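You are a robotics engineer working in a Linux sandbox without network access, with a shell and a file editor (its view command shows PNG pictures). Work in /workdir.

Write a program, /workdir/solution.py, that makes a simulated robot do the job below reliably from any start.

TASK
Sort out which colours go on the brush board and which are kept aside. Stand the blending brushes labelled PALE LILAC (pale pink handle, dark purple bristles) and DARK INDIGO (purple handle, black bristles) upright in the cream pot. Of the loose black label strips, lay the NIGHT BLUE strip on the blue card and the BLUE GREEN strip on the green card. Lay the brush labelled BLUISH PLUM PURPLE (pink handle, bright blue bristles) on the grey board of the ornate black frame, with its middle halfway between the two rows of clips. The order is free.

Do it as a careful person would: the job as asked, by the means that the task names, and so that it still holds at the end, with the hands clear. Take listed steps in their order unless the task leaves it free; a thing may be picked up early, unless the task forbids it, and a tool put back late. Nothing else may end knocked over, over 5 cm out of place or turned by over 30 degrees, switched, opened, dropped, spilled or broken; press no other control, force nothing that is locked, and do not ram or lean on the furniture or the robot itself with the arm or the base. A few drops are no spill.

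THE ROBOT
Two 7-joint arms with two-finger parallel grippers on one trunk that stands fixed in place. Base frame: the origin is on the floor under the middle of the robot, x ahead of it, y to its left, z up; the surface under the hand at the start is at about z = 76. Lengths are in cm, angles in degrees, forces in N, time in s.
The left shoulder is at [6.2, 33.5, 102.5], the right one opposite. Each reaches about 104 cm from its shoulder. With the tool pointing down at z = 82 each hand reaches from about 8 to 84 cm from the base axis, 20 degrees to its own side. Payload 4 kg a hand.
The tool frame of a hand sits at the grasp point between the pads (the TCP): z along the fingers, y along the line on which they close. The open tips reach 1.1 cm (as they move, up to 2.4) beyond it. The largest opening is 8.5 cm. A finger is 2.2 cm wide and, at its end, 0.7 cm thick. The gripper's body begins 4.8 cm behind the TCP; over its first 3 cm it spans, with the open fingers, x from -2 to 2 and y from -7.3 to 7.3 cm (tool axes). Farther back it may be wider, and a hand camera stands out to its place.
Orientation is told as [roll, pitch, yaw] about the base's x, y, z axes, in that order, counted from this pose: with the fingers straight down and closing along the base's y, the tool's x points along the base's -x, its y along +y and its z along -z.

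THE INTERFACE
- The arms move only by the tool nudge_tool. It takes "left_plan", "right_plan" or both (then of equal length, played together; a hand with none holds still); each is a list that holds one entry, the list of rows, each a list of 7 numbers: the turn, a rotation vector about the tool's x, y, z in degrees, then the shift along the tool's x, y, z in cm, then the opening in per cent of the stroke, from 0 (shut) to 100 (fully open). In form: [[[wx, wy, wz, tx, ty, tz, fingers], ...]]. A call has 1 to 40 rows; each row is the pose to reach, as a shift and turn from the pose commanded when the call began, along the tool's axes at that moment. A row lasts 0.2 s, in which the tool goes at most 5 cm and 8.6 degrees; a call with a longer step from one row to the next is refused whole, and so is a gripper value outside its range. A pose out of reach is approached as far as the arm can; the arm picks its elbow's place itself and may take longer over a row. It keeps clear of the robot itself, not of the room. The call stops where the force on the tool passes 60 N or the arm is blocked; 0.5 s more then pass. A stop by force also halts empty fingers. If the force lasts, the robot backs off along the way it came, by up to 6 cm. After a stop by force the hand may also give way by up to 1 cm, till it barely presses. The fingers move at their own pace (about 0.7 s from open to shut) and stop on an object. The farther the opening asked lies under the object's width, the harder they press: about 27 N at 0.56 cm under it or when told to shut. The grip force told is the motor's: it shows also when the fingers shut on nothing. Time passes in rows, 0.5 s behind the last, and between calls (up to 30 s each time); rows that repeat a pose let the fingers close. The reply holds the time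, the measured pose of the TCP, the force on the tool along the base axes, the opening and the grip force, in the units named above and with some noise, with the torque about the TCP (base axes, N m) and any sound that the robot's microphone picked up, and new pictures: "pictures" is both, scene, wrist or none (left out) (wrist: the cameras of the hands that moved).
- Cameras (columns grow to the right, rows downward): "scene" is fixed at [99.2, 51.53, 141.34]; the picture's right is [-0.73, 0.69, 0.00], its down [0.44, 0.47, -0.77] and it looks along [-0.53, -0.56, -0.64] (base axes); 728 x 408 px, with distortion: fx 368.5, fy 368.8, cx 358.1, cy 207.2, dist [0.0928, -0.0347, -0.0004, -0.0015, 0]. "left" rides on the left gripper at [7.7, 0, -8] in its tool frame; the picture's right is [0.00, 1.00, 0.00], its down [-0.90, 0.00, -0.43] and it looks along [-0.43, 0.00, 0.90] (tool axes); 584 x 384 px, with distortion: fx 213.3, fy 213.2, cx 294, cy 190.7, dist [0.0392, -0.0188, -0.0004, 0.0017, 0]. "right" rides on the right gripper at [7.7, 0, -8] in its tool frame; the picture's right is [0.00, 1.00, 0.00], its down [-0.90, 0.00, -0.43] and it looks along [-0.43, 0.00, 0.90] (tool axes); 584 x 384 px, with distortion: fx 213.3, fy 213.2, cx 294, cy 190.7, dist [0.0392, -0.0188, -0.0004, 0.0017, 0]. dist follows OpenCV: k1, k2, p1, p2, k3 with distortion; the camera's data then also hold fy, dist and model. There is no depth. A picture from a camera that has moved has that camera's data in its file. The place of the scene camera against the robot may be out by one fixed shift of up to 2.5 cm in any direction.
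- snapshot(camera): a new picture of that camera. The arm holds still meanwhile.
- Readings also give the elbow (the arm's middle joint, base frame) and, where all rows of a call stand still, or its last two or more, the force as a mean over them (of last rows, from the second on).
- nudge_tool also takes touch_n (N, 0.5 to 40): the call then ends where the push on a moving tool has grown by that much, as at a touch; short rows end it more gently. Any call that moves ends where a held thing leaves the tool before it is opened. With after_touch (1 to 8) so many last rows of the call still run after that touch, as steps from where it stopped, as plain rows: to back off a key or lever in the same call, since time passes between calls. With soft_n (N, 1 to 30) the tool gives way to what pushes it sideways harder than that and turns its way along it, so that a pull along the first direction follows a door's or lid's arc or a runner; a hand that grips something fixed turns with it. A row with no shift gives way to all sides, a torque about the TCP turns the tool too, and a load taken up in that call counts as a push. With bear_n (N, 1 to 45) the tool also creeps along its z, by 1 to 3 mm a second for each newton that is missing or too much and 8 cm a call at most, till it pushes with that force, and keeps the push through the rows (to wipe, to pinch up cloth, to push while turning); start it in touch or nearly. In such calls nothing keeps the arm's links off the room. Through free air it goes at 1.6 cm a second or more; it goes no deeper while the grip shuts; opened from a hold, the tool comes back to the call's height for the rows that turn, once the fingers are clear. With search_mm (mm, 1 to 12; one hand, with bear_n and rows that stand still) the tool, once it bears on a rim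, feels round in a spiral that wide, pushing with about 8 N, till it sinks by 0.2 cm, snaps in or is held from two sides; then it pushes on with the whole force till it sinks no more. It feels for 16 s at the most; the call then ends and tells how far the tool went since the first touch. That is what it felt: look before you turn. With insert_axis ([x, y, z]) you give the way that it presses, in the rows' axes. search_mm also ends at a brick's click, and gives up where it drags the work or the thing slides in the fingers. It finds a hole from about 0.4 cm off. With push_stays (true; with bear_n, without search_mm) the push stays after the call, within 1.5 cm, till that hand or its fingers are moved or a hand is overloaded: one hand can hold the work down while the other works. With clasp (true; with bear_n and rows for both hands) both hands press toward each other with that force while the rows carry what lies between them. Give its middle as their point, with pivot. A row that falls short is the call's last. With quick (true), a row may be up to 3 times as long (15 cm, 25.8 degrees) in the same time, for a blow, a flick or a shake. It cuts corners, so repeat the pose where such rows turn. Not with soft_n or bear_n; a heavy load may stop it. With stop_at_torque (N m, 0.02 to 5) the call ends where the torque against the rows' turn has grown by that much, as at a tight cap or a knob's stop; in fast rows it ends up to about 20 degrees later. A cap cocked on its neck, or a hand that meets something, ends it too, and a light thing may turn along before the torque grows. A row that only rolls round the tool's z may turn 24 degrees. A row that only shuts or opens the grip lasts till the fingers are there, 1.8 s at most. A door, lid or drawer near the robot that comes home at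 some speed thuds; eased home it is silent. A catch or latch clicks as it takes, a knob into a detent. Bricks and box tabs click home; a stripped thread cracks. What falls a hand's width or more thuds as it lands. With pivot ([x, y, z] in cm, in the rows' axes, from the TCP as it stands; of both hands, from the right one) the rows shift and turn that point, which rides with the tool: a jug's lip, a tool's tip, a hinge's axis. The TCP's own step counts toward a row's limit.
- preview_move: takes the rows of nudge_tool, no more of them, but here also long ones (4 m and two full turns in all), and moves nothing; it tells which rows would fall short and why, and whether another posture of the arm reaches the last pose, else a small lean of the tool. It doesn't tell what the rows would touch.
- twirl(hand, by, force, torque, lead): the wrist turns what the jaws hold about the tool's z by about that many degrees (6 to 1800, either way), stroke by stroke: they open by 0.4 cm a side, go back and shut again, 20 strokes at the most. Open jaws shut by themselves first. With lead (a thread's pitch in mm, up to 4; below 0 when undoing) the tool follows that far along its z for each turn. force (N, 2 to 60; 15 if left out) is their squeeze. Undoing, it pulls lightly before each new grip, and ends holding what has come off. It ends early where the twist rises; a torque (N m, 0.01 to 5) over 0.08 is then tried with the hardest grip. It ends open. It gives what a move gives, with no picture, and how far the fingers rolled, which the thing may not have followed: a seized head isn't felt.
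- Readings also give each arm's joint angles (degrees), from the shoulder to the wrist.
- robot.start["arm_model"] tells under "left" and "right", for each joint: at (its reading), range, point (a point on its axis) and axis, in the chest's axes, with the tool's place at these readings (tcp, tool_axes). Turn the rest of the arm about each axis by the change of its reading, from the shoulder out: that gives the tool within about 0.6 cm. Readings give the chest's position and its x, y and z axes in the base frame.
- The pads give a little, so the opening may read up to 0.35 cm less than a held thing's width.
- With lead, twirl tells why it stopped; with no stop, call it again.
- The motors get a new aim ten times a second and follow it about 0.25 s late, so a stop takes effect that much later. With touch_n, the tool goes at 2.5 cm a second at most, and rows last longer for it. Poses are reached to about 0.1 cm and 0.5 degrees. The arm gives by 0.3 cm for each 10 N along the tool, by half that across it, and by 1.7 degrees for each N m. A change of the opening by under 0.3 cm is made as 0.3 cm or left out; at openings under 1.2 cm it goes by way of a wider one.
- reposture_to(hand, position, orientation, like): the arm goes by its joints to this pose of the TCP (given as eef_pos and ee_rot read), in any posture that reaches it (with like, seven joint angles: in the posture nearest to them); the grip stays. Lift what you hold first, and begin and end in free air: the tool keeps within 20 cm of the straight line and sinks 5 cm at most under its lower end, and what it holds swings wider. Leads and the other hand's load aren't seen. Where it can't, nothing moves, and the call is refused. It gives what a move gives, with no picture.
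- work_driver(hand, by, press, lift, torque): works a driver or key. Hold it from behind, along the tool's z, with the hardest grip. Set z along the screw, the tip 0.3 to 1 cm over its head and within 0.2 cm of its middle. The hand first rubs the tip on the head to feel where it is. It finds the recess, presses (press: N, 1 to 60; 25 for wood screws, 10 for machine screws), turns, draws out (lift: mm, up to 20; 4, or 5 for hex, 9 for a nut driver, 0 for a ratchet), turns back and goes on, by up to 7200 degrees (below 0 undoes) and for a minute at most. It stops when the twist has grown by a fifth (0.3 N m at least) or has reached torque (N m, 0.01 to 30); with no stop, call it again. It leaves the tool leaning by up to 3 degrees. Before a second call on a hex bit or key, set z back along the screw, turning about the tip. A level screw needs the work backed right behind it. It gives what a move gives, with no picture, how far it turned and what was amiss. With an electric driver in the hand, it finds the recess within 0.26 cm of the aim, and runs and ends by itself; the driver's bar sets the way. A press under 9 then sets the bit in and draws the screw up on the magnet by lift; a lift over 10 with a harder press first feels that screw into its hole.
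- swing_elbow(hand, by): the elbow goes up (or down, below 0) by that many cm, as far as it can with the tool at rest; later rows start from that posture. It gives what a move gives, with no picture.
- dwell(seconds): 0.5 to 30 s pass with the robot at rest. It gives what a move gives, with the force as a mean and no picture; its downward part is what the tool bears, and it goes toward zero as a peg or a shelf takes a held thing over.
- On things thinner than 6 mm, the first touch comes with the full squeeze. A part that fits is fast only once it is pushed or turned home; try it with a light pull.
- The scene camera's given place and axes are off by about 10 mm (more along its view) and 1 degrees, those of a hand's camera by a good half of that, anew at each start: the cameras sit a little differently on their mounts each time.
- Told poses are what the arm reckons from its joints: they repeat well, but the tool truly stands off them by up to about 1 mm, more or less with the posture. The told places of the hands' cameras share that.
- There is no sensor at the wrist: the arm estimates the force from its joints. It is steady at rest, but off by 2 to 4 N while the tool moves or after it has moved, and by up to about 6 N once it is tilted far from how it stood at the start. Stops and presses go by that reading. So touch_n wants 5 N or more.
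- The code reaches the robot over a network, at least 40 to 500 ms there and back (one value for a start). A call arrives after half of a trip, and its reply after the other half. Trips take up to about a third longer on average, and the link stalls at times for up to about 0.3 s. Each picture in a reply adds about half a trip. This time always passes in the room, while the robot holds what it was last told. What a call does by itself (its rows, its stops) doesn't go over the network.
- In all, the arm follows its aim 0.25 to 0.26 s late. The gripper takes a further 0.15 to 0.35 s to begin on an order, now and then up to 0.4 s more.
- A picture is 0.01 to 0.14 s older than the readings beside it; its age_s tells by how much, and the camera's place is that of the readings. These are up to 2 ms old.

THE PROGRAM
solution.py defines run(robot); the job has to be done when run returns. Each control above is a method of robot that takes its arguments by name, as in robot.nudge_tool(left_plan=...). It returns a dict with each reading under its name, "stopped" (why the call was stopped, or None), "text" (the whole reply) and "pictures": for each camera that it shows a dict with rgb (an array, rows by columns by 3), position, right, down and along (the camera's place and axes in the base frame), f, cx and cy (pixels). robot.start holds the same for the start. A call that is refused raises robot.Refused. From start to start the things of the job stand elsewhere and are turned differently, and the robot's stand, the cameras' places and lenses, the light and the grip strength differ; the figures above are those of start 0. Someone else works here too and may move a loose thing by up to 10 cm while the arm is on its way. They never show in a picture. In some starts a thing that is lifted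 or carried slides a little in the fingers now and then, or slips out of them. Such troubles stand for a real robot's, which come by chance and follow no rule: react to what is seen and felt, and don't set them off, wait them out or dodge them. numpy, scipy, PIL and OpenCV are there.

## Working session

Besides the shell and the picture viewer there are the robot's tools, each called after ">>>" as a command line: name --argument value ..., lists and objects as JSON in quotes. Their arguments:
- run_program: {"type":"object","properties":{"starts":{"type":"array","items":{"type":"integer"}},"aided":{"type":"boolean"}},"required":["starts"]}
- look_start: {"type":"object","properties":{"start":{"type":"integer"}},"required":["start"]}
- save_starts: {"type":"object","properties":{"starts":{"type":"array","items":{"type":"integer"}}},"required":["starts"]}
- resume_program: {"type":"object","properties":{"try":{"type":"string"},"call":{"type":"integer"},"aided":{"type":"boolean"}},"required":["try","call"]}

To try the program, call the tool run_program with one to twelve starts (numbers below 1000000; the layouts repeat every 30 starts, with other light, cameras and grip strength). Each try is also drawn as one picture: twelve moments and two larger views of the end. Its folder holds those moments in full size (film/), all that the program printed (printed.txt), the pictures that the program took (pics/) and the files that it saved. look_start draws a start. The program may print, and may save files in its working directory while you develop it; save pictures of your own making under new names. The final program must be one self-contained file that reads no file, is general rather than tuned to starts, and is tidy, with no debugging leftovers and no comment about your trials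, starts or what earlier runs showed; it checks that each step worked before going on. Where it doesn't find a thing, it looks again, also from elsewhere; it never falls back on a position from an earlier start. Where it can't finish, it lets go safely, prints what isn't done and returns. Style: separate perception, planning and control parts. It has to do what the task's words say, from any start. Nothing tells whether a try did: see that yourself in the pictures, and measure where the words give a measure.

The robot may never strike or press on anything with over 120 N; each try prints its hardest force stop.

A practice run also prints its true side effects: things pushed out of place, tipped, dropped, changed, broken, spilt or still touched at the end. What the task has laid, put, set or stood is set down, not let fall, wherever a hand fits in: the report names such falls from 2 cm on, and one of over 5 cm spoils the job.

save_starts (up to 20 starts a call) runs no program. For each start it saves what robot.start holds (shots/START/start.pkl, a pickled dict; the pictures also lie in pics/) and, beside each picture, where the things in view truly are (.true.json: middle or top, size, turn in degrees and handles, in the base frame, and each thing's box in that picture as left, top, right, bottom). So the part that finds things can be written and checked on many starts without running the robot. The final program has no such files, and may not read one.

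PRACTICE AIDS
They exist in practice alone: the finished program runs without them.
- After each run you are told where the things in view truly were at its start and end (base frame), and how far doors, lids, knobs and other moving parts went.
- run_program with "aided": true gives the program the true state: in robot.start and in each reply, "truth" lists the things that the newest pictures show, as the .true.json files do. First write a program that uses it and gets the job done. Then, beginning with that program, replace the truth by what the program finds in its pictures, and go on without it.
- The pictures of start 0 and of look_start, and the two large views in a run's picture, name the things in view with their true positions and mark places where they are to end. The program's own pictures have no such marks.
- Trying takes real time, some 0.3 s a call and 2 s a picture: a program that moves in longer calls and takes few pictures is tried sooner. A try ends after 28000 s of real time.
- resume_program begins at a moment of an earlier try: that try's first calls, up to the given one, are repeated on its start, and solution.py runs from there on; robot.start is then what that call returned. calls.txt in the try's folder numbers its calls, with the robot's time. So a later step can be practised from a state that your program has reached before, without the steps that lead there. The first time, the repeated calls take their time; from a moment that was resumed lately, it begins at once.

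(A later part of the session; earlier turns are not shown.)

>>> run_program --starts '[25,13,15,22,26,29]' --aided true

```text
start 25: the program ran to its end; ended at 511 s after 253 calls; force stops 0; side effects: none; picture: runs/023_start25/film.png
truly, at the start (base frame, cm): blending brush middle [62.5, -2.9, 77.2], turned 9.0 degrees; brush pot middle [36.0, 5.2, 81.0], turned 126.0 degrees; blending brush middle [62.2, -17.9, 77.2], turned 4.0 degrees; label strip middle [65.8, -33.6, 76.1], its own corners [[66.3, -30.3, 76.3], [64.5, -36.6, 76.3], [65.3, -36.9, 76.3], [67.1, -30.6, 76.3]], 100% lying open; blank card middle [36.0, -7.0, 76.0], turned -90.0 degrees; label strip middle [61.2, -30.6, 76.1], its own corners [[59.1, -27.5, 76.1], [62.5, -34.1, 76.1], [63.3, -33.7, 76.1], [59.9, -27.1, 76.1]], 100% lying open; blank card middle [27.8, -26.1, 76.0], turned 50.0 degrees; blending brush middle [62.6, -12.3, 77.2], turned 1.0 degrees; board middle top [79.5, 19.0, 76.9], turned -90.0 degrees; label strip middle [49.2, -28.7, 76.0], its own corners [[49.5, -25.0, 76.1], [48.0, -32.2, 76.1], [48.9, -32.4, 76.1], [50.4, -25.2, 76.1]], 100% lying open; label strip middle [51.0, -15.0, 76.0], its own corners [[49.7, -11.5, 76.1], [51.5, -18.7, 76.1], [52.3, -18.5, 76.1], [50.5, -11.3, 76.1]], 100% lying open; label strip middle [52.4, -30.2, 76.1], its own corners [[51.5, -26.8, 76.2], [52.4, -33.7, 76.2], [53.3, -33.6, 76.2], [52.4, -26.7, 76.2]], 100% lying open; label strip middle [55.2, -29.1, 76.1], its own corners [[55.3, -25.6, 76.2], [54.2, -32.5, 76.3], [55.1, -32.6, 76.3], [56.2, -25.7, 76.2]], 100% lying open; loose clip tongue middle [55.7, -41.7, 77.1], turned to -0.0 degrees (shut 0.0, open 28.0); loose clip tongue middle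 [53.0, -44.8, 77.1], turned to -0.0 degrees (shut 0.0, open 28.0); adhesive clip middle [55.7, -41.8, 76.5], turned -78.0 degrees
truly, at the end (base frame, cm): blending brush middle [39.2, 8.0, 84.0], turned 29.0 degrees; brush pot middle [36.0, 5.2, 81.0], turned 125.0 degrees; blending brush middle [36.7, 1.0, 84.0], turned -81.0 degrees; label strip middle [35.9, -6.9, 76.1], its own corners [[38.6, -4.9, 76.3], [32.8, -8.1, 76.3], [33.3, -8.9, 76.3], [39.0, -5.7, 76.3]], 100% lying open; blank card middle [36.0, -7.0, 76.0], turned -90.0 degrees; label strip middle [27.7, -26.3, 76.1], its own corners [[26.0, -22.9, 76.2], [28.6, -29.9, 76.2], [29.4, -29.6, 76.2], [26.8, -22.6, 76.2]], 100% lying open; blank card middle [27.8, -26.1, 76.0], turned 50.0 degrees; blending brush middle [77.7, 18.8, 78.1], turned -90.0 degrees; board middle top [79.5, 19.0, 76.9], turned -90.0 degrees; blank card middle [60.0, 66.5, 76.0], turned -86.0 degrees; loose clip tongue middle [53.0, -44.8, 77.1], turned to -0.0 degrees (shut 0.0, open 28.0); adhesive clip middle [53.1, -44.8, 76.5], turned -10.0 degrees
truly, parts that move: loose clip tongue turns from 0 (shut) to 28 (open) degrees: -0 at the start, -0 to -0 on the way, -0 at the end; loose clip tongue turns from 0 (shut) to 28 (open) degrees: -0 at the start, -0 to -0 on the way, -0 at the end; loose clip tongue turns from 0 (shut) to 28 (open) degrees: -0 at the start, -0 to -0 on the way, -0 at the end; fourth lower clip tongue turns from 0 (shut) to 28 (open) degrees: -0 at the start, -0 to -0 on the way, -0 at the end; fifth lower clip tongue turns from 0 (shut) to 28 (open) degrees: -0 at the start, -0 to -0 on the way, -0 at the end; sixth lower clip tongue turns from 0 (shut) to 28 (open) degrees: -0 at the start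, -0 to -0 on the way, -0 at the end; second lower clip tongue turns from 0 (shut) to 28 (open) degrees: -0 at the start, -0 to -0 on the way, -0 at the end; third lower clip tongue turns from 0 (shut) to 28 (open) degrees: -0 at the start, -0 to -0 on the way, -0 at the end
done: BLUISH PLUM PURPLE to the grey board
done: NIGHT BLUE to the blue card
done: BLUE GREEN to the green card
done: DARK INDIGO to the cream pot
done: PALE LILAC to the cream pot

start 13: the program ran to its end; ended at 588 s after 263 calls; force stops 0; side effects: none; picture: runs/023_start13/film.png
truly, at the start (base frame, cm): blending brush middle [67.5, 2.1, 77.2], turned 9.0 degrees; brush pot middle [45.6, 20.0, 81.0], turned -22.0 degrees; blending brush middle [67.2, -12.9, 77.2], turned 4.0 degrees; label strip middle [70.8, -28.6, 76.1], its own corners [[71.3, -25.3, 76.3], [69.5, -31.6, 76.3], [70.3, -31.9, 76.3], [72.1, -25.6, 76.3]], 100% lying open; blank card middle [34.5, -8.3, 76.0], turned -64.0 degrees; label strip middle [66.2, -25.6, 76.1], its own corners [[64.1, -22.5, 76.1], [67.5, -29.2, 76.1], [68.3, -28.7, 76.1], [64.9, -22.1, 76.1]], 100% lying open; blank card middle [36.5, -44.9, 76.0], turned -93.0 degrees; blending brush middle [67.6, -7.3, 77.2], turned 1.0 degrees; board middle top [84.5, 24.0, 76.9], turned -90.0 degrees; blank card middle [65.0, 71.5, 76.0], turned -86.0 degrees; label strip middle [54.2, -23.7, 76.0], its own corners [[54.5, -20.0, 76.1], [53.0, -27.2, 76.1], [53.9, -27.4, 76.1], [55.4, -20.2, 76.1]], 100% lying open; label strip middle [57.4, -25.2, 76.1], its own corners [[56.5, -21.8, 76.2], [57.4, -28.7, 76.2], [58.3, -28.6, 76.2], [57.4, -21.7, 76.2]], 100% lying open; blending brush middle [72.1, 59.2, 77.2], turned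 -1.0 degrees; blending brush middle [72.4, 55.5, 77.2], turned -1.0 degrees; label strip middle [60.2, -24.1, 76.1], its own corners [[60.3, -20.6, 76.2], [59.2, -27.5, 76.3], [60.1, -27.6, 76.3], [61.2, -20.7, 76.2]], 100% lying open; label strip middle [56.0, -10.0, 76.0], its own corners [[54.7, -6.5, 76.1], [56.5, -13.8, 76.1], [57.3, -13.5, 76.1], [55.5, -6.3, 76.1]], 100% lying open
truly, at the end (base frame, cm): blending brush middle [46.4, 24.1, 84.0], turned 86.0 degrees; brush pot middle [45.6, 20.0, 81.0], turned -22.0 degrees; blending brush middle [46.3, 15.9, 84.0], turned -82.0 degrees; label strip middle [34.4, -8.1, 76.2], its own corners [[34.1, -4.7, 76.3], [33.7, -11.3, 76.3], [34.6, -11.4, 76.3], [35.0, -4.8, 76.3]], 100% lying open; blank card middle [34.5, -8.3, 76.0], turned -64.0 degrees; label strip middle [36.5, -44.9, 76.1], its own corners [[34.4, -41.7, 76.2], [37.8, -48.4, 76.2], [38.6, -48.0, 76.2], [35.2, -41.3, 76.2]], 100% lying open; blank card middle [36.5, -44.9, 76.0], turned -93.0 degrees; blending brush middle [82.8, 23.9, 78.1], turned 90.0 degrees; board middle top [84.5, 24.0, 76.9], turned -90.0 degrees
truly, parts that move: loose clip tongue turns from 0 (shut) to 28 (open) degrees: -0 at the start, -0 to -0 on the way, -0 at the end; loose clip tongue turns from 0 (shut) to 28 (open) degrees: -0 at the start, -0 to -0 on the way, -0 at the end; loose clip tongue turns from 0 (shut) to 28 (open) degrees: -0 at the start, -0 to -0 on the way, -0 at the end; fifth lower clip tongue turns from 0 (shut) to 28 (open) degrees: -0 at the start, -0 to -0 on the way, -0 at the end; sixth lower clip tongue turns from 0 (shut) to 28 (open) degrees: -0 at the start, -0 to -0 on the way, -0 at the end; third lower clip tongue turns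 from 0 (shut) to 28 (open) degrees: -0 at the start, -0 to -0 on the way, -0 at the end; fourth lower clip tongue turns from 0 (shut) to 28 (open) degrees: -0 at the start, -0 to -0 on the way, -0 at the end; second lower clip tongue turns from 0 (shut) to 28 (open) degrees: -0 at the start, -0 to -0 on the way, -0 at the end
done: BLUISH PLUM PURPLE to the grey board
done: NIGHT BLUE to the blue card
done: BLUE GREEN to the green card
done: DARK INDIGO to the cream pot
done: PALE LILAC to the cream pot

start 15: the program ran to its end; ended at 582 s after 277 calls; force stops 0; side effects: none; picture: runs/023_start15/film.png
truly, at the start (base frame, cm): blending brush middle [67.5, 2.1, 77.2], turned 9.0 degrees; brush pot middle [44.8, 24.6, 81.0], turned 41.0 degrees; blending brush middle [67.2, -12.9, 77.2], turned 4.0 degrees; label strip middle [70.8, -28.6, 76.1], its own corners [[71.3, -25.3, 76.3], [69.5, -31.6, 76.3], [70.3, -31.9, 76.3], [72.1, -25.6, 76.3]], 100% lying open; blank card middle [39.1, 5.3, 76.0], turned 36.0 degrees; label strip middle [66.2, -25.6, 76.1], its own corners [[64.1, -22.5, 76.1], [67.5, -29.2, 76.1], [68.3, -28.7, 76.1], [64.9, -22.1, 76.1]], 100% lying open; blank card middle [42.1, -17.7, 76.0], turned 56.0 degrees; blending brush middle [67.6, -7.3, 77.2], turned 1.0 degrees; board middle top [84.5, 24.0, 76.9], turned -90.0 degrees; label strip middle [54.2, -23.7, 76.0], its own corners [[54.5, -20.0, 76.1], [53.0, -27.2, 76.1], [53.9, -27.4, 76.1], [55.4, -20.2, 76.1]], 100% lying open; label strip middle [57.4, -25.2, 76.1], its own corners [[56.5, -21.8, 76.2], [57.4, -28.7, 76.2], [58.3, -28.6, 76.2], [57.4, -21.7, 76.2]], 100% lying open; label strip middle [60.2, -24.1, 76.1], its own corners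 [[60.3, -20.6, 76.2], [59.2, -27.5, 76.3], [60.1, -27.6, 76.3], [61.2, -20.7, 76.2]], 100% lying open; label strip middle [56.0, -10.0, 76.0], its own corners [[54.7, -6.5, 76.1], [56.5, -13.8, 76.1], [57.3, -13.5, 76.1], [55.5, -6.3, 76.1]], 100% lying open; loose clip tongue middle [58.0, -39.8, 77.1], turned to -0.0 degrees (shut 0.0, open 28.0); loose clip tongue middle [60.7, -36.7, 77.1], turned to -0.0 degrees (shut 0.0, open 28.0)
truly, at the end (base frame, cm): blending brush middle [44.1, 26.8, 82.7], turned 111.0 degrees; brush pot middle [44.8, 24.6, 81.0], turned 41.0 degrees; blending brush middle [45.3, 20.4, 84.0], turned -97.0 degrees; label strip middle [38.9, 5.2, 76.2], its own corners [[38.2, 8.5, 76.3], [38.8, 1.9, 76.3], [39.7, 2.0, 76.3], [39.1, 8.5, 76.3]], 100% lying open; blank card middle [39.1, 5.3, 76.0], turned 36.0 degrees; label strip middle [42.1, -17.7, 76.1], its own corners [[40.1, -14.6, 76.2], [43.4, -21.3, 76.2], [44.2, -20.9, 76.2], [40.9, -14.2, 76.2]], 100% lying open; blank card middle [42.1, -17.7, 76.0], turned 56.0 degrees; blending brush middle [82.9, 23.9, 78.1], turned -89.0 degrees; board middle top [84.5, 24.0, 76.9], turned -90.0 degrees
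truly, parts that move: loose clip tongue turns from 0 (shut) to 28 (open) degrees: -0 at the start, -0 to -0 on the way, -0 at the end; loose clip tongue turns from 0 (shut) to 28 (open) degrees: -0 at the start, -0 to -0 on the way, -0 at the end; loose clip tongue turns from 0 (shut) to 28 (open) degrees: -0 at the start, -0 to -0 on the way, -0 at the end; sixth lower clip tongue turns from 0 (shut) to 28 (open) degrees: -0 at the start, -0 to -0 on the way, -0 at the end; third lower clip tongue turns from 0 (shut) to 28 (open) degrees: -0 at the start, -0 to -0 on the way, -0 at the end; fourth lower clip tongue turns from 0 (shut) to 28 (open) degrees: -0 at the start, -0 to -0 on the way, -0 at the end; fifth lower clip tongue turns from 0 (shut) to 28 (open) degrees: -0 at the start, -0 to -0 on the way, -0 at the end; second lower clip tongue turns from 0 (shut) to 28 (open) degrees: -0 at the start, -0 to -0 on the way, -0 at the end
done: BLUISH PLUM PURPLE to the grey board
done: NIGHT BLUE to the blue card
done: BLUE GREEN to the green card
done: DARK INDIGO to the cream pot
done: PALE LILAC to the cream pot

start 22: the program ran to its end; ended at 563 s after 261 calls; force stops 0; side effects: none; picture: runs/023_start22/film.png
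truly, at the start (base frame, cm): blending brush middle [67.5, 7.1, 77.2], turned 9.0 degrees; brush pot middle [34.9, 32.2, 81.0], turned 67.0 degrees; blending brush middle [67.2, -7.9, 77.2], turned 4.0 degrees; label strip middle [70.8, -23.6, 76.1], its own corners [[71.3, -20.3, 76.3], [69.5, -26.6, 76.3], [70.3, -26.9, 76.3], [72.1, -20.6, 76.3]], 100% lying open; blank card middle [43.0, -1.2, 76.0], turned 40.0 degrees; label strip middle [66.2, -20.6, 76.1], its own corners [[64.1, -17.5, 76.1], [67.5, -24.1, 76.1], [68.3, -23.7, 76.1], [64.9, -17.1, 76.1]], 100% lying open; blank card middle [39.5, -30.3, 76.0], turned 72.0 degrees; blending brush middle [67.6, -2.3, 77.2], turned 1.0 degrees; board middle top [84.5, 29.0, 76.9], turned -90.0 degrees; label strip middle [56.0, -5.0, 76.0], its own corners [[54.7, -1.5, 76.1], [56.5, -8.7, 76.1], [57.3, -8.5, 76.1], [55.5, -1.3, 76.1]], 100% lying open; label strip middle [54.2, -18.7, 76.0], its own corners [[54.5, -15.0, 76.1], [53.0, -22.2, 76.1], [53.9, -22.4, 76.1], [55.4, -15.2, 76.1]], 100% lying open
truly, at the end (base frame, cm): blending brush middle [34.9, 36.5, 84.0], turned 83.0 degrees; brush pot middle [34.9, 32.2, 81.0], turned 67.0 degrees; blending brush middle [32.7, 28.7, 84.0], turned -118.0 degrees; label strip middle [42.9, -1.2, 76.1], its own corners [[43.6, 2.0, 76.3], [41.3, -4.1, 76.3], [42.2, -4.4, 76.3], [44.5, 1.7, 76.3]], 100% lying open; blank card middle [43.0, -1.2, 76.0], turned 40.0 degrees; label strip middle [39.5, -30.3, 76.1], its own corners [[36.7, -27.8, 76.2], [41.7, -33.4, 76.2], [42.3, -32.8, 76.2], [37.3, -27.2, 76.2]], 100% lying open; blank card middle [39.5, -30.3, 76.0], turned 72.0 degrees; blending brush middle [83.1, 29.1, 78.1], turned 90.0 degrees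; board middle top [84.5, 29.0, 76.9], turned -90.0 degrees
truly, parts that move: loose clip tongue turns from 0 (shut) to 28 (open) degrees: -0 at the start, -0 to -0 on the way, -0 at the end; loose clip tongue turns from 0 (shut) to 28 (open) degrees: -0 at the start, -0 to -0 on the way, -0 at the end; loose clip tongue turns from 0 (shut) to 28 (open) degrees: -0 at the start, -0 to -0 on the way, -0 at the end; sixth lower clip tongue turns from 0 (shut) to 28 (open) degrees: -0 at the start, -0 to -0 on the way, -0 at the end; fifth lower clip tongue turns from 0 (shut) to 28 (open) degrees: -0 at the start, -0 to -0 on the way, -0 at the end; fourth lower clip tongue turns from 0 (shut) to 28 (open) degrees: -0 at the start, -0 to -0 on the way, -0 at the end; third lower clip tongue turns from 0 (shut) to 28 (open) degrees: -0 at the start, -0 to -0 on the way, -0 at the end; second lower clip tongue turns from 0 (shut) to 28 (open) degrees: -0 at the start, -0 to -0 on the way, -0 at the end
done: BLUISH PLUM PURPLE to the grey board
done: NIGHT BLUE to the blue card
done: BLUE GREEN to the green card
done: DARK INDIGO to the cream pot
done: PALE LILAC to the cream pot

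start 26: the program ran to its end; ended at 561 s after 270 calls; force stops 0; side effects: none; picture: runs/023_start26/film.png
truly, at the start (base frame, cm): blending brush middle [67.5, 2.1, 77.2], turned 9.0 degrees; brush pot middle [44.5, 34.5, 81.0], turned 177.0 degrees; blending brush middle [67.2, -12.9, 77.2], turned 4.0 degrees; label strip middle [70.8, -28.6, 76.1], its own corners [[71.3, -25.3, 76.3], [69.5, -31.6, 76.3], [70.3, -31.9, 76.3], [72.1, -25.6, 76.3]], 100% lying open; blank card middle [44.0, 16.7, 76.0], turned -104.0 degrees; label strip middle [66.2, -25.6, 76.1], its own corners [[64.1, -22.5, 76.1], [67.5, -29.2, 76.1], [68.3, -28.7, 76.1], [64.9, -22.1, 76.1]], 100% lying open; blank card middle [38.6, -16.7, 76.0], turned -14.0 degrees; blending brush middle [67.6, -7.3, 77.2], turned 1.0 degrees; board middle top [84.5, 24.0, 76.9], turned -90.0 degrees; label strip middle [54.2, -23.7, 76.0], its own corners [[54.5, -20.0, 76.1], [53.0, -27.2, 76.1], [53.9, -27.4, 76.1], [55.4, -20.2, 76.1]], 100% lying open; label strip middle [57.4, -25.2, 76.1], its own corners [[56.5, -21.8, 76.2], [57.4, -28.7, 76.2], [58.3, -28.6, 76.2], [57.4, -21.7, 76.2]], 100% lying open; label strip middle [56.0, -10.0, 76.0], its own corners [[54.7, -6.5, 76.1], [56.5, -13.8, 76.1], [57.3, -13.5, 76.1], [55.5, -6.3, 76.1]], 100% lying open; label strip middle [60.2, -24.1, 76.1], its own corners [[60.3, -20.6, 76.2], [59.2, -27.5, 76.3], [60.1, -27.6, 76.3], [61.2, -20.7, 76.2]], 100% lying open
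truly, at the end (base frame, cm): blending brush middle [42.4, 38.2, 84.0], turned 117.0 degrees; brush pot middle [44.5, 34.5, 81.0], turned 177.0 degrees; blending brush middle [43.1, 30.6, 84.0], turned -114.0 degrees; label strip middle [44.0, 16.6, 76.2], its own corners [[44.3, 19.9, 76.3], [42.7, 13.6, 76.3], [43.6, 13.3, 76.3], [45.2, 19.7, 76.3]], 100% lying open; blank card middle [44.0, 16.7, 76.0], turned -104.0 degrees; label strip middle [38.5, -16.6, 76.1], its own corners [[37.0, -13.1, 76.2], [39.1, -20.3, 76.2], [40.0, -20.1, 76.2], [37.9, -12.9, 76.2]], 100% lying open; blank card middle [38.6, -16.7, 76.0], turned -14.0 degrees; blending brush middle [83.0, 23.9, 78.1], turned -90.0 degrees; board middle top [84.5, 24.0, 76.9], turned -90.0 degrees
truly, parts that move: loose clip tongue turns from 0 (shut) to 28 (open) degrees: -0 at the start, -0 to -0 on the way, -0 at the end; loose clip tongue turns from 0 (shut) to 28 (open) degrees: -0 at the start, -0 to -0 on the way, -0 at the end; loose clip tongue turns from 0 (shut) to 28 (open) degrees: -0 at the start, -0 to -0 on the way, -0 at the end; third lower clip tongue turns from 0 (shut) to 28 (open) degrees: -0 at the start, -0 to -0 on the way, -0 at the end; fourth lower clip tongue turns from 0 (shut) to 28 (open) degrees: -0 at the start, -0 to -0 on the way, -0 at the end; fifth lower clip tongue turns from 0 (shut) to 28 (open) degrees: -0 at the start, -0 to -0 on the way, -0 at the end; second lower clip tongue turns from 0 (shut) to 28 (open) degrees: -0 at the start, -0 to -0 on the way, -0 at the end; sixth lower clip tongue turns from 0 (shut) to 28 (open) degrees: -0 at the start, -0 to -0 on the way, -0 at the end
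done: BLUISH PLUM PURPLE to the grey board
done: NIGHT BLUE to the blue card
done: BLUE GREEN to the green card
done: DARK INDIGO to the cream pot
done: PALE LILAC to the cream pot

start 29: the program ran to its end; ended at 536 s after 264 calls; force stops 0; side effects: none; picture: runs/023_start29/film.png
truly, at the start (base frame, cm): blending brush middle [62.5, 2.1, 77.2], turned 9.0 degrees; brush pot middle [34.3, 25.7, 81.0], turned 159.0 degrees; blending brush middle [62.2, -12.9, 77.2], turned 4.0 degrees; label strip middle [65.8, -28.6, 76.1], its own corners [[66.3, -25.3, 76.3], [64.5, -31.6, 76.3], [65.3, -31.9, 76.3], [67.1, -25.6, 76.3]], 100% lying open; blank card middle [39.9, -3.3, 76.0], turned -80.0 degrees; label strip middle [61.2, -25.6, 76.1], its own corners [[59.1, -22.5, 76.1], [62.5, -29.2, 76.1], [63.3, -28.7, 76.1], [59.9, -22.1, 76.1]], 100% lying open; blank card middle [30.0, -42.2, 76.0], turned 168.0 degrees; blending brush middle [62.6, -7.3, 77.2], turned 1.0 degrees; board middle top [79.5, 24.0, 76.9], turned -90.0 degrees; label strip middle [49.2, -23.7, 76.0], its own corners [[49.5, -20.0, 76.1], [48.0, -27.2, 76.1], [48.9, -27.4, 76.1], [50.4, -20.2, 76.1]], 100% lying open; label strip middle [52.4, -25.2, 76.1], its own corners [[51.5, -21.8, 76.2], [52.4, -28.7, 76.2], [53.3, -28.6, 76.2], [52.4, -21.7, 76.2]], 100% lying open; label strip middle [51.0, -10.0, 76.0], its own corners [[49.7, -6.5, 76.1], [51.5, -13.8, 76.1], [52.3, -13.5, 76.1], [50.5, -6.3, 76.1]], 100% lying open; blending brush middle [67.2, 14.5, 78.1], turned -1.0 degrees; blending brush middle [63.7, -1.0, 77.2], turned -5.0 degrees; label strip middle [55.2, -24.1, 76.1], its own corners [[55.3, -20.6, 76.2], [54.2, -27.5, 76.3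], [55.1, -27.6, 76.3], [56.2, -20.7, 76.2]], 100% lying open; blending brush middle [62.8, -4.4, 77.2], turned -1.0 degrees
truly, at the end (base frame, cm): blending brush middle [31.4, 22.7, 84.0], turned -124.0 degrees; brush pot middle [34.3, 25.7, 81.0], turned 159.0 degrees; blending brush middle [35.5, 23.5, 82.7], turned -80.0 degrees; label strip middle [39.9, -3.2, 76.2], its own corners [[40.6, 0.0, 76.3], [38.3, -6.2, 76.3], [39.1, -6.5, 76.3], [41.4, -0.3, 76.3]], 100% lying open; blank card middle [39.9, -3.3, 76.0], turned -80.0 degrees; label strip middle [29.9, -42.3, 76.1], its own corners [[28.3, -38.9, 76.2], [30.6, -46.0, 76.2], [31.4, -45.7, 76.2], [29.1, -38.6, 76.2]], 100% lying open; blank card middle [30.0, -42.2, 76.0], turned 168.0 degrees; blending brush middle [78.2, 24.3, 78.1], turned 90.0 degrees; board middle top [79.5, 24.0, 76.9], turned -90.0 degrees; blank card middle [60.0, 71.5, 76.0], turned -86.0 degrees
truly, parts that move: loose clip tongue turns from 0 (shut) to 28 (open) degrees: -0 at the start, -0 to -0 on the way, -0 at the end; loose clip tongue turns from 0 (shut) to 28 (open) degrees: -0 at the start, -0 to -0 on the way, -0 at the end; sixth lower clip tongue turns from 0 (shut) to 28 (open) degrees: -0 at the start, -0 to -0 on the way, -0 at the end; third lower clip tongue turns from 0 (shut) to 28 (open) degrees: -0 at the start, -0 to -0 on the way, -0 at the end; fourth lower clip tongue turns from 0 (shut) to 28 (open) degrees: -0 at the start, -0 to -0 on the way, -0 at the end; fifth lower clip tongue turns from 0 (shut) to 28 (open) degrees: -0 at the start, -0 to -0 on the way, -0 at the end; second lower clip tongue turns from 0 (shut) to 28 (open) degrees: -0 at the start, -0 to -0 on the way, -0 at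 the end; first upper clip tongue turns from 0 (shut) to 28 (open) degrees: -0 at the start, -0 to -0 on the way, -0 at the end
done: BLUISH PLUM PURPLE to the grey board
done: NIGHT BLUE to the blue card
done: BLUE GREEN to the green card
done: DARK INDIGO to the cream pot
done: PALE LILAC to the cream pot
```

```bash
cd /workdir && ls && ls runs | tail -20 && wc -l src/*.py && cat src/a_head.py
```

```text
dev
mont.py
old
pics
runs
shots
show.sh
solution.py
src
start0
tt.py
v
014_start8
015_start20
015_start25
016_start25
017_start0
017_start25
018_start11
018_start20
018_start25
018_start8
019_start25
020_start25
021_start8
022_start25
023_start13
023_start15
023_start22
023_start25
023_start26
023_start29
   18 src/a_head.py
  101 src/b_geom.py
  164 src/c_view.py
  418 src/d_things.py
  160 src/e_scene.py
   99 src/g_kin.py
  352 src/h_plan.py
  234 src/m_control.py
  390 src/p_job.py
 1936 total
"""Sort blending brushes and label strips with a two-armed robot.

Parts: geometry, perception (pictures to things), planning (things to poses),
control (poses to robot calls) and the job, which ties them together.
Lengths are in cm and angles in degrees, in the base frame unless said otherwise.
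"""
import contextlib
import functools
import itertools
import warnings
from dataclasses import dataclass, replace
from typing import Callable

import cv2
import numpy as np
from scipy import ndimage, optimize, spatial
from scipy.spatial.transform import Rotation
```

```bash
cd /workdir && cat src/p_job.py
```

```text
# ======================================================================
# The job
# ======================================================================

STEPS = {
    Brush("BLUISH PLUM PURPLE", PINK, BRIGHT_BLUE): BOARD,
    Strip("NIGHT BLUE"): Card("blue card", CARD_BLUE),
    Strip("BLUE GREEN"): Card("green card", CARD_GREEN),
    Brush("DARK INDIGO", PURPLE, BLACK): POT,
    Brush("PALE LILAC", PINK, DARK_PURPLE): POT,
}
ROUNDS = 3
ATTEMPTS = 6
TRIES = 4
SEARCHES = 2
SEARCH_DISTANCE = 34.0


class Job:
    def __init__(self, robot):
        readings = dict(robot.start)
        self.hands = {side: Hand(robot, readings, side) for side in ("right", "left")}
        self.models = {side: hand.model for side, hand in self.hands.items()}
        self.hand = self.hands["right"]
        self.scene = Scene()
        self.done = set()
        self.fruitless = []  # camera places from which a thing was looked for in vain
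        self.vain_searches = []  # items, once for each search of the whole table that missed them

    @property
    def obstacles(self):
        return Obstacles(self.scene)

    def use(self, side):
        """One hand works at a time; the other waits aside."""
        for hand in self.hands.values():
            if hand.side != side:
                hand.park(self.obstacles)
        self.hand = self.hands[side]

    def use_near(self, point):
        if not self.hand.load:
            self.use(min(self.models, key=lambda side: ground_distance(self.models[side].shoulder, point)
                         - 18.0 * (side == self.hand.side)))

    # ------------------------------------------------------------ looking

    def survey(self):
        """Look over the table with each hand, and calibrate its camera from those views."""
        views = []
        for side, hand in self.hands.items():
            self.use(side)
            own = [hand.look()]
            for pose in survey_poses(hand.model):
                with contextlib.suppress(Trouble):
                    hand.travel(pose, self.obstacles)
                    own.append(hand.look())
            hand.mount = fit_mount(own)
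            for view in own:
                view.camera = view.told @ hand.mount
            views += own
        self.scene.note_survey({*STEPS, *STEPS.values()}, views)

    def look_at(self, outline, distance):
        hand, obstacles = self.hand, self.obstacles
        lowest_angle = 20.0 if hand.is_gripping() else 31.0
        for _ in range(TRIES):
            pose = plan_look(hand.model, hand.joints, outline, distance, hand.body, obstacles,
                             self.fruitless, lowest_angle)
            if pose is None:
                break
            with contextlib.suppress(OutOfReach):
                hand.travel(pose, obstacles)
                if not hand.load and hand.opening < FULL_OPENING:
                    hand.set_opening(FULL_OPENING)
                view = hand.look()
                self.scene.note_view(view)
                return view
        raise Trouble(f"the {hand.side} camera does not get over a place")

    def sight(self, item):
        """Look at the item from right above, wherever it is by now; returns that view."""
        misses = 0
        for _ in range(2 * TRIES):
            if item not in self.scene.things or misses == 2:
                self.search(item)
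                misses = 0
            expected = self.scene.things[item]
            view = self.look_at(expected.corners(0.5), item.look_distance)
            if thing := item.find(view, self.scene):
                self.scene.note(item, thing)
                if ground_distance(thing.middle, expected.middle) < 2.5:
                    self.fruitless.clear()
                    return view
            else:
                self.fruitless.append(view.camera.p)
                misses += 1
        raise Trouble(f"no clear view of {item.name}")

    def wide_views(self, spots):
        for spot in spots:
            with contextlib.suppress(Trouble):
                self.use_near(spot)
                view = self.look_at(spot + grid(8.0, 8.0, 8.0).reshape(-1, 3), SEARCH_DISTANCE)
                self.fruitless.append(view.camera.p)
                yield view

    def search(self, item):
        """Look round where the item was last seen, then all over the table."""
        last = self.scene.things.get(item)
        spots = [last.middle, *search_spots(last.middle)] if last else search_spots(self.hand.aim.p)
        if self.vain_searches.count(item) < SEARCHES:
            if isinstance(item, Strip):
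                self.scene.things.pop(item, None)
                if self.read_strips(item) or self.search_strips(item, spots[:1]) or self.search_strips(item, spots[1:]):
                    return
            elif thing := next(filter(None, (item.find(view, self.scene) for view in self.wide_views(spots))), None):
                self.scene.note(item, thing)
                return
        self.vain_searches.append(item)
        raise Trouble(f"{item.name} is nowhere to be seen")

    def search_strips(self, wanted, spots):
        """Read the strips that turn up at these spots, then all again from other angles, till the wanted one is known."""
        for view in self.wide_views(spots):
            self.scene.note_bystanders(view, find_strips(view))
            if self.read_strips(wanted):
                return True
        self.scene.unread = list(filter(is_strip, self.scene.bystanders))
        return self.read_strips(wanted)

    def read_strips(self, wanted):
        """Read the unread strips from close by, the faint ones last; tells whether the wanted one is known then."""
        scene = self.scene
        for contrast in (CLEAR_CONTRAST, 0.0):
            while strips := [strip for strip in scene.unread if strip.score > contrast]:
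                nearest = min(strips, key=lambda strip: ground_distance(strip.middle, self.hand.aim.p))
                scene.unread.remove(nearest)
                with contextlib.suppress(Trouble):
                    self.read_strip(nearest)
            scene.name_strips()
            if wanted in scene.things:
                self.fruitless.clear()
                return True
        return False

    def read_strip(self, strip):
        """What seems a strip on some bulky thing is only a dark part of that thing."""
        if self.obstacles.are_above_things(strip.corners(0.4) + (LOW_THING_Z - TABLE_Z) * UP):
            self.use_near(strip.middle)
            view = self.look_at(strip.corners(0.4), READING_DISTANCE)
            self.scene.note_readings(view, [item for item in STEPS if isinstance(item, Strip)])
            self.fruitless.append(view.camera.p)

    def sight_goal(self, goal):
        """Find a goal; with the pot, also the brushes that stand in it."""
        scene = self.scene
        if goal in scene.things:
            self.use_near(scene.things[goal].middle)
        view = self.sight(goal)
        if goal is POT and not self.hand.load:
            poses = {brush: find_standing_brush(view, scene.things[POT], brush.handle, brush.bristles)
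                     for brush in scene.handled if STEPS[brush] is POT}
            scene.standing = {brush: pose for brush, pose in poses.items() if pose}
        return view

    def is_in_place(self, item):
        goal, things = STEPS[item], self.scene.things
        if goal is BOARD:
            self.use_near(things[item].middle)
            self.sight(item)
            off_middle = things[BOARD].lane.pose.to_local(things[item].middle)[1]
            return abs(off_middle) < 0.8 and things[BOARD].depth_of(things[item].corners()).min() > 0.0
        view = self.sight_goal(goal)
        if goal is POT:
            return item in self.scene.standing
        if strip := item.find(view, self.scene):
            self.scene.note(item, strip)
        else:
            self.sight(item)
        return things[goal].depth_of(things[item].corners()).min() > 0.2

    def holds(self, item):
        """A strip can't be felt in the grip, so it counts as held till it has been laid down."""
        return bool(self.hand.load) and (isinstance(item, Strip) or self.hand.is_gripping())

    # ------------------------------------------------------------ handling

    def places_for(self, item):
        goal = STEPS[item]
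        thing = self.scene.things[goal]
        return pot_places(thing) if goal is POT else lane_places(thing.lane) if goal is BOARD else card_places(thing)

    def grips_for(self, item, standing=False):
        if isinstance(item, Strip):
            return strip_grips(self.scene.things[item])
        return standing_grips() if standing else laying_grips()

    def plan(self, item, places, models):
        grips = self.grips_for(item, places[0].in_pot)
        return plan_transfer(models, self.scene.things[item].pose, grips, places, Obstacles(self.scene, item))

    def choose_hand(self, item, places):
        """Keep the working hand unless the other one does better."""
        plan = self.plan(item, places, {self.hand.side: self.hand.model})
        if not plan or plan.merit < GOOD_MERIT:
            plan = self.plan(item, places, self.models)
        if plan:
            self.use(plan.side)

    def reach_for(self, item, places):
        """Bring a hand over the item, ready for a grip that serves one of the places; returns that grip."""
        doubted = None
        for _ in range(TRIES):
            self.choose_hand(item, places)
            self.sight(item)
            hand, thing = self.hand, self.scene.things[item]
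            if plan := self.plan(item, places, {hand.side: hand.model}):
                tool = thing.pose @ plan.grip.tool
                hand.set_opening(plan.grip.opening)
                with contextlib.suppress(OutOfReach):
                    hand.travel(tool.raised(HOVER), self.obstacles, then=[tool])
                    if item.is_there(hand.look(), self.scene) or doubted and coincide(doubted, thing, 0.7):
                        return plan.grip
                    doubted = thing
        raise Trouble(f"no hand gets over {item.name} with a grip that serves")

    def pick_up(self, item, places):
        grip = self.reach_for(item, places)
        hand, tool = self.hand, self.scene.things[item].pose @ grip.tool
        self.scene.handled.add(item)
        if isinstance(item, Brush):
            hand.close_on_brush(tool)
        else:
            hand.close_on_strip(tool, grip.width)
        if abs(hand.width - grip.width) > 0.6:
            hand.set_opening(grip.opening)
            hand.move(tool.raised(HOVER), pace=1.0)
            raise Trouble(f"the fingers did not close on {item.name} as they should")
        hand.load, hand.gripped_at = grip, tool
        hand.move(tool.raised(CARRY), pace=0.8)
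        if isinstance(item, Strip) and item.find(hand.look(), self.scene):
            hand.load = None
        if not self.holds(item):
            raise Trouble(f"{item.name} did not come up with the hand")
        self.scene.note_lifted(item)

    def carry_over(self, item, places):
        """Bring the held item over the best of the places; returns that place."""
        hand, obstacles = self.hand, Obstacles(self.scene, item)
        for _ in range(TRIES):
            _, place = plan_place(hand.model, hand.gripped_at, hand.load, places, obstacles)
            if not place:
                break
            try:
                hand.travel(approach_to(place, hand.load), obstacles, then=[place.pose @ hand.load.tool])
            except OutOfReach:
                places = [other for other in places if other is not place]
                continue
            if not self.holds(item):
                raise Trouble(f"{item.name} slipped out on the way")
            return place
        raise Trouble(f"the {hand.side} arm does not reach a place for {item.name}")

    def lay(self, item, place):
        self.scene.note_moved(item, place.pose)
        tool = place.pose @ self.hand.load.tool
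        if isinstance(item, Brush):
            self.hand.lay_brush(tool)
        else:
            self.hand.lay_strip(tool)

    def lay_on_card(self, strip, card):
        doubted = None
        for _ in range(TRIES):
            place, known = self.carry_over(strip, self.places_for(strip)), self.scene.things[card]
            if card.is_there(self.hand.look(), self.scene) or doubted and coincide(doubted, known, 1.0):
                self.lay(strip, place)
                return
            doubted = known
            self.sight(card)
        raise Trouble(f"the {card.name} does not stay in place")

    def stand_in_pot(self, brush):
        hand, doubted = self.hand, None
        for _ in range(TRIES):
            place, pot = self.carry_over(brush, self.places_for(brush)), self.scene.things[POT]
            seen = find_pot(hand.look()) or doubted
            if seen and ground_distance(seen.middle, pot.middle) < 0.8:
                if hand.lower_into_pot(place.pose @ hand.load.tool):
                    self.scene.standing[brush] = place.pose
                    self.scene.note_moved(brush, place.pose)
                    hand.leave_standing()
                    return
                hand.rise_to(RIM_Z + 2.5)
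            elif seen and seen is not doubted:
                self.scene.note(POT, seen)
                continue
            doubted = pot
            self.sight(POT)
        raise Trouble(f"{brush.name} does not go down into the pot")

    def bring_nearer(self, item, places):
        """Lay the item on bare table, where it can be taken with the grip that its place needs."""
        stage = plan_staging(self.models, self.scene.things[item], self.grips_for(item),
                             self.grips_for(item, places[0].in_pot), places, Obstacles(self.scene, item))
        if not stage:
            raise Trouble(f"no bare spot from which {item.name} could go on")
        self.pick_up(item, [stage])
        self.lay(item, self.carry_over(item, [stage]))

    def carry_out(self, item):
        goal = STEPS[item]
        if item not in self.scene.things:
            self.search(item)
        self.sight_goal(goal)
        if item in self.scene.standing:
            return
        if item in self.scene.handled:
            self.use_near(self.scene.things[item].middle)
            self.sight(item)
        if not self.plan(item, self.places_for(item), self.models):
            self.bring_nearer(item, self.places_for(item))
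        self.pick_up(item, self.places_for(item))
        if goal is POT:
            self.stand_in_pot(item)
        elif goal is BOARD:
            self.lay(item, self.carry_over(item, self.places_for(item)))
        else:
            self.lay_on_card(item, goal)

    def free_hand(self, item):
        """After trouble: lay down what is still held, or note where it was lost."""
        hand = self.hand
        for _ in range(TRIES):
            if not hand.load:
                return
            hand.pause()
            self.scene.note_moved(item, hand.aim @ hand.load.tool.inverse())
            with contextlib.suppress(Trouble):
                if self.holds(item):
                    places = resting_places(self.scene.things[item], hand.aim.p, Obstacles(self.scene, item))
                    self.lay(item, self.carry_over(item, places[:400]))
                hand.load = None
        if hand.load:
            hand.let_go_below()

    # ------------------------------------------------------------ the whole job

    def attempt(self, item, action):
        """Run the action; after trouble, free the hand and give False."""
        try:
            return action(item)
        except Trouble as trouble:
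            print(f"{item.name}: {trouble}")
            with contextlib.suppress(Trouble):
                self.free_hand(item)
            return False

    def place_and_check(self, item):
        self.carry_out(item)
        return self.is_in_place(item)

    def work(self):
        self.survey()
        for _ in range(ROUNDS):
            for item in STEPS:
                if item not in self.done and any(self.attempt(item, self.place_and_check) for _ in range(ATTEMPTS)):
                    self.done.add(item)
            self.done = {item for item in reversed(STEPS)
                         if item in self.scene.handled and self.attempt(item, self.is_in_place)}
            if len(self.done) == len(STEPS):
                return

    def finish(self):
        for hand in sorted(self.hands.values(), key=lambda hand: hand is not self.hand):
            with contextlib.suppress(Trouble):
                hand.park(self.obstacles)
        for item, goal in STEPS.items():
            print(f"{'done' if item in self.done else 'NOT DONE'}: {item.name} to the {goal.name}")


def run(robot):
    job = Job(robot)
    try:
        job.work()
    except Trouble as trouble:
        print(f"stopped early: {trouble}")
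    finally:
        job.finish()
```

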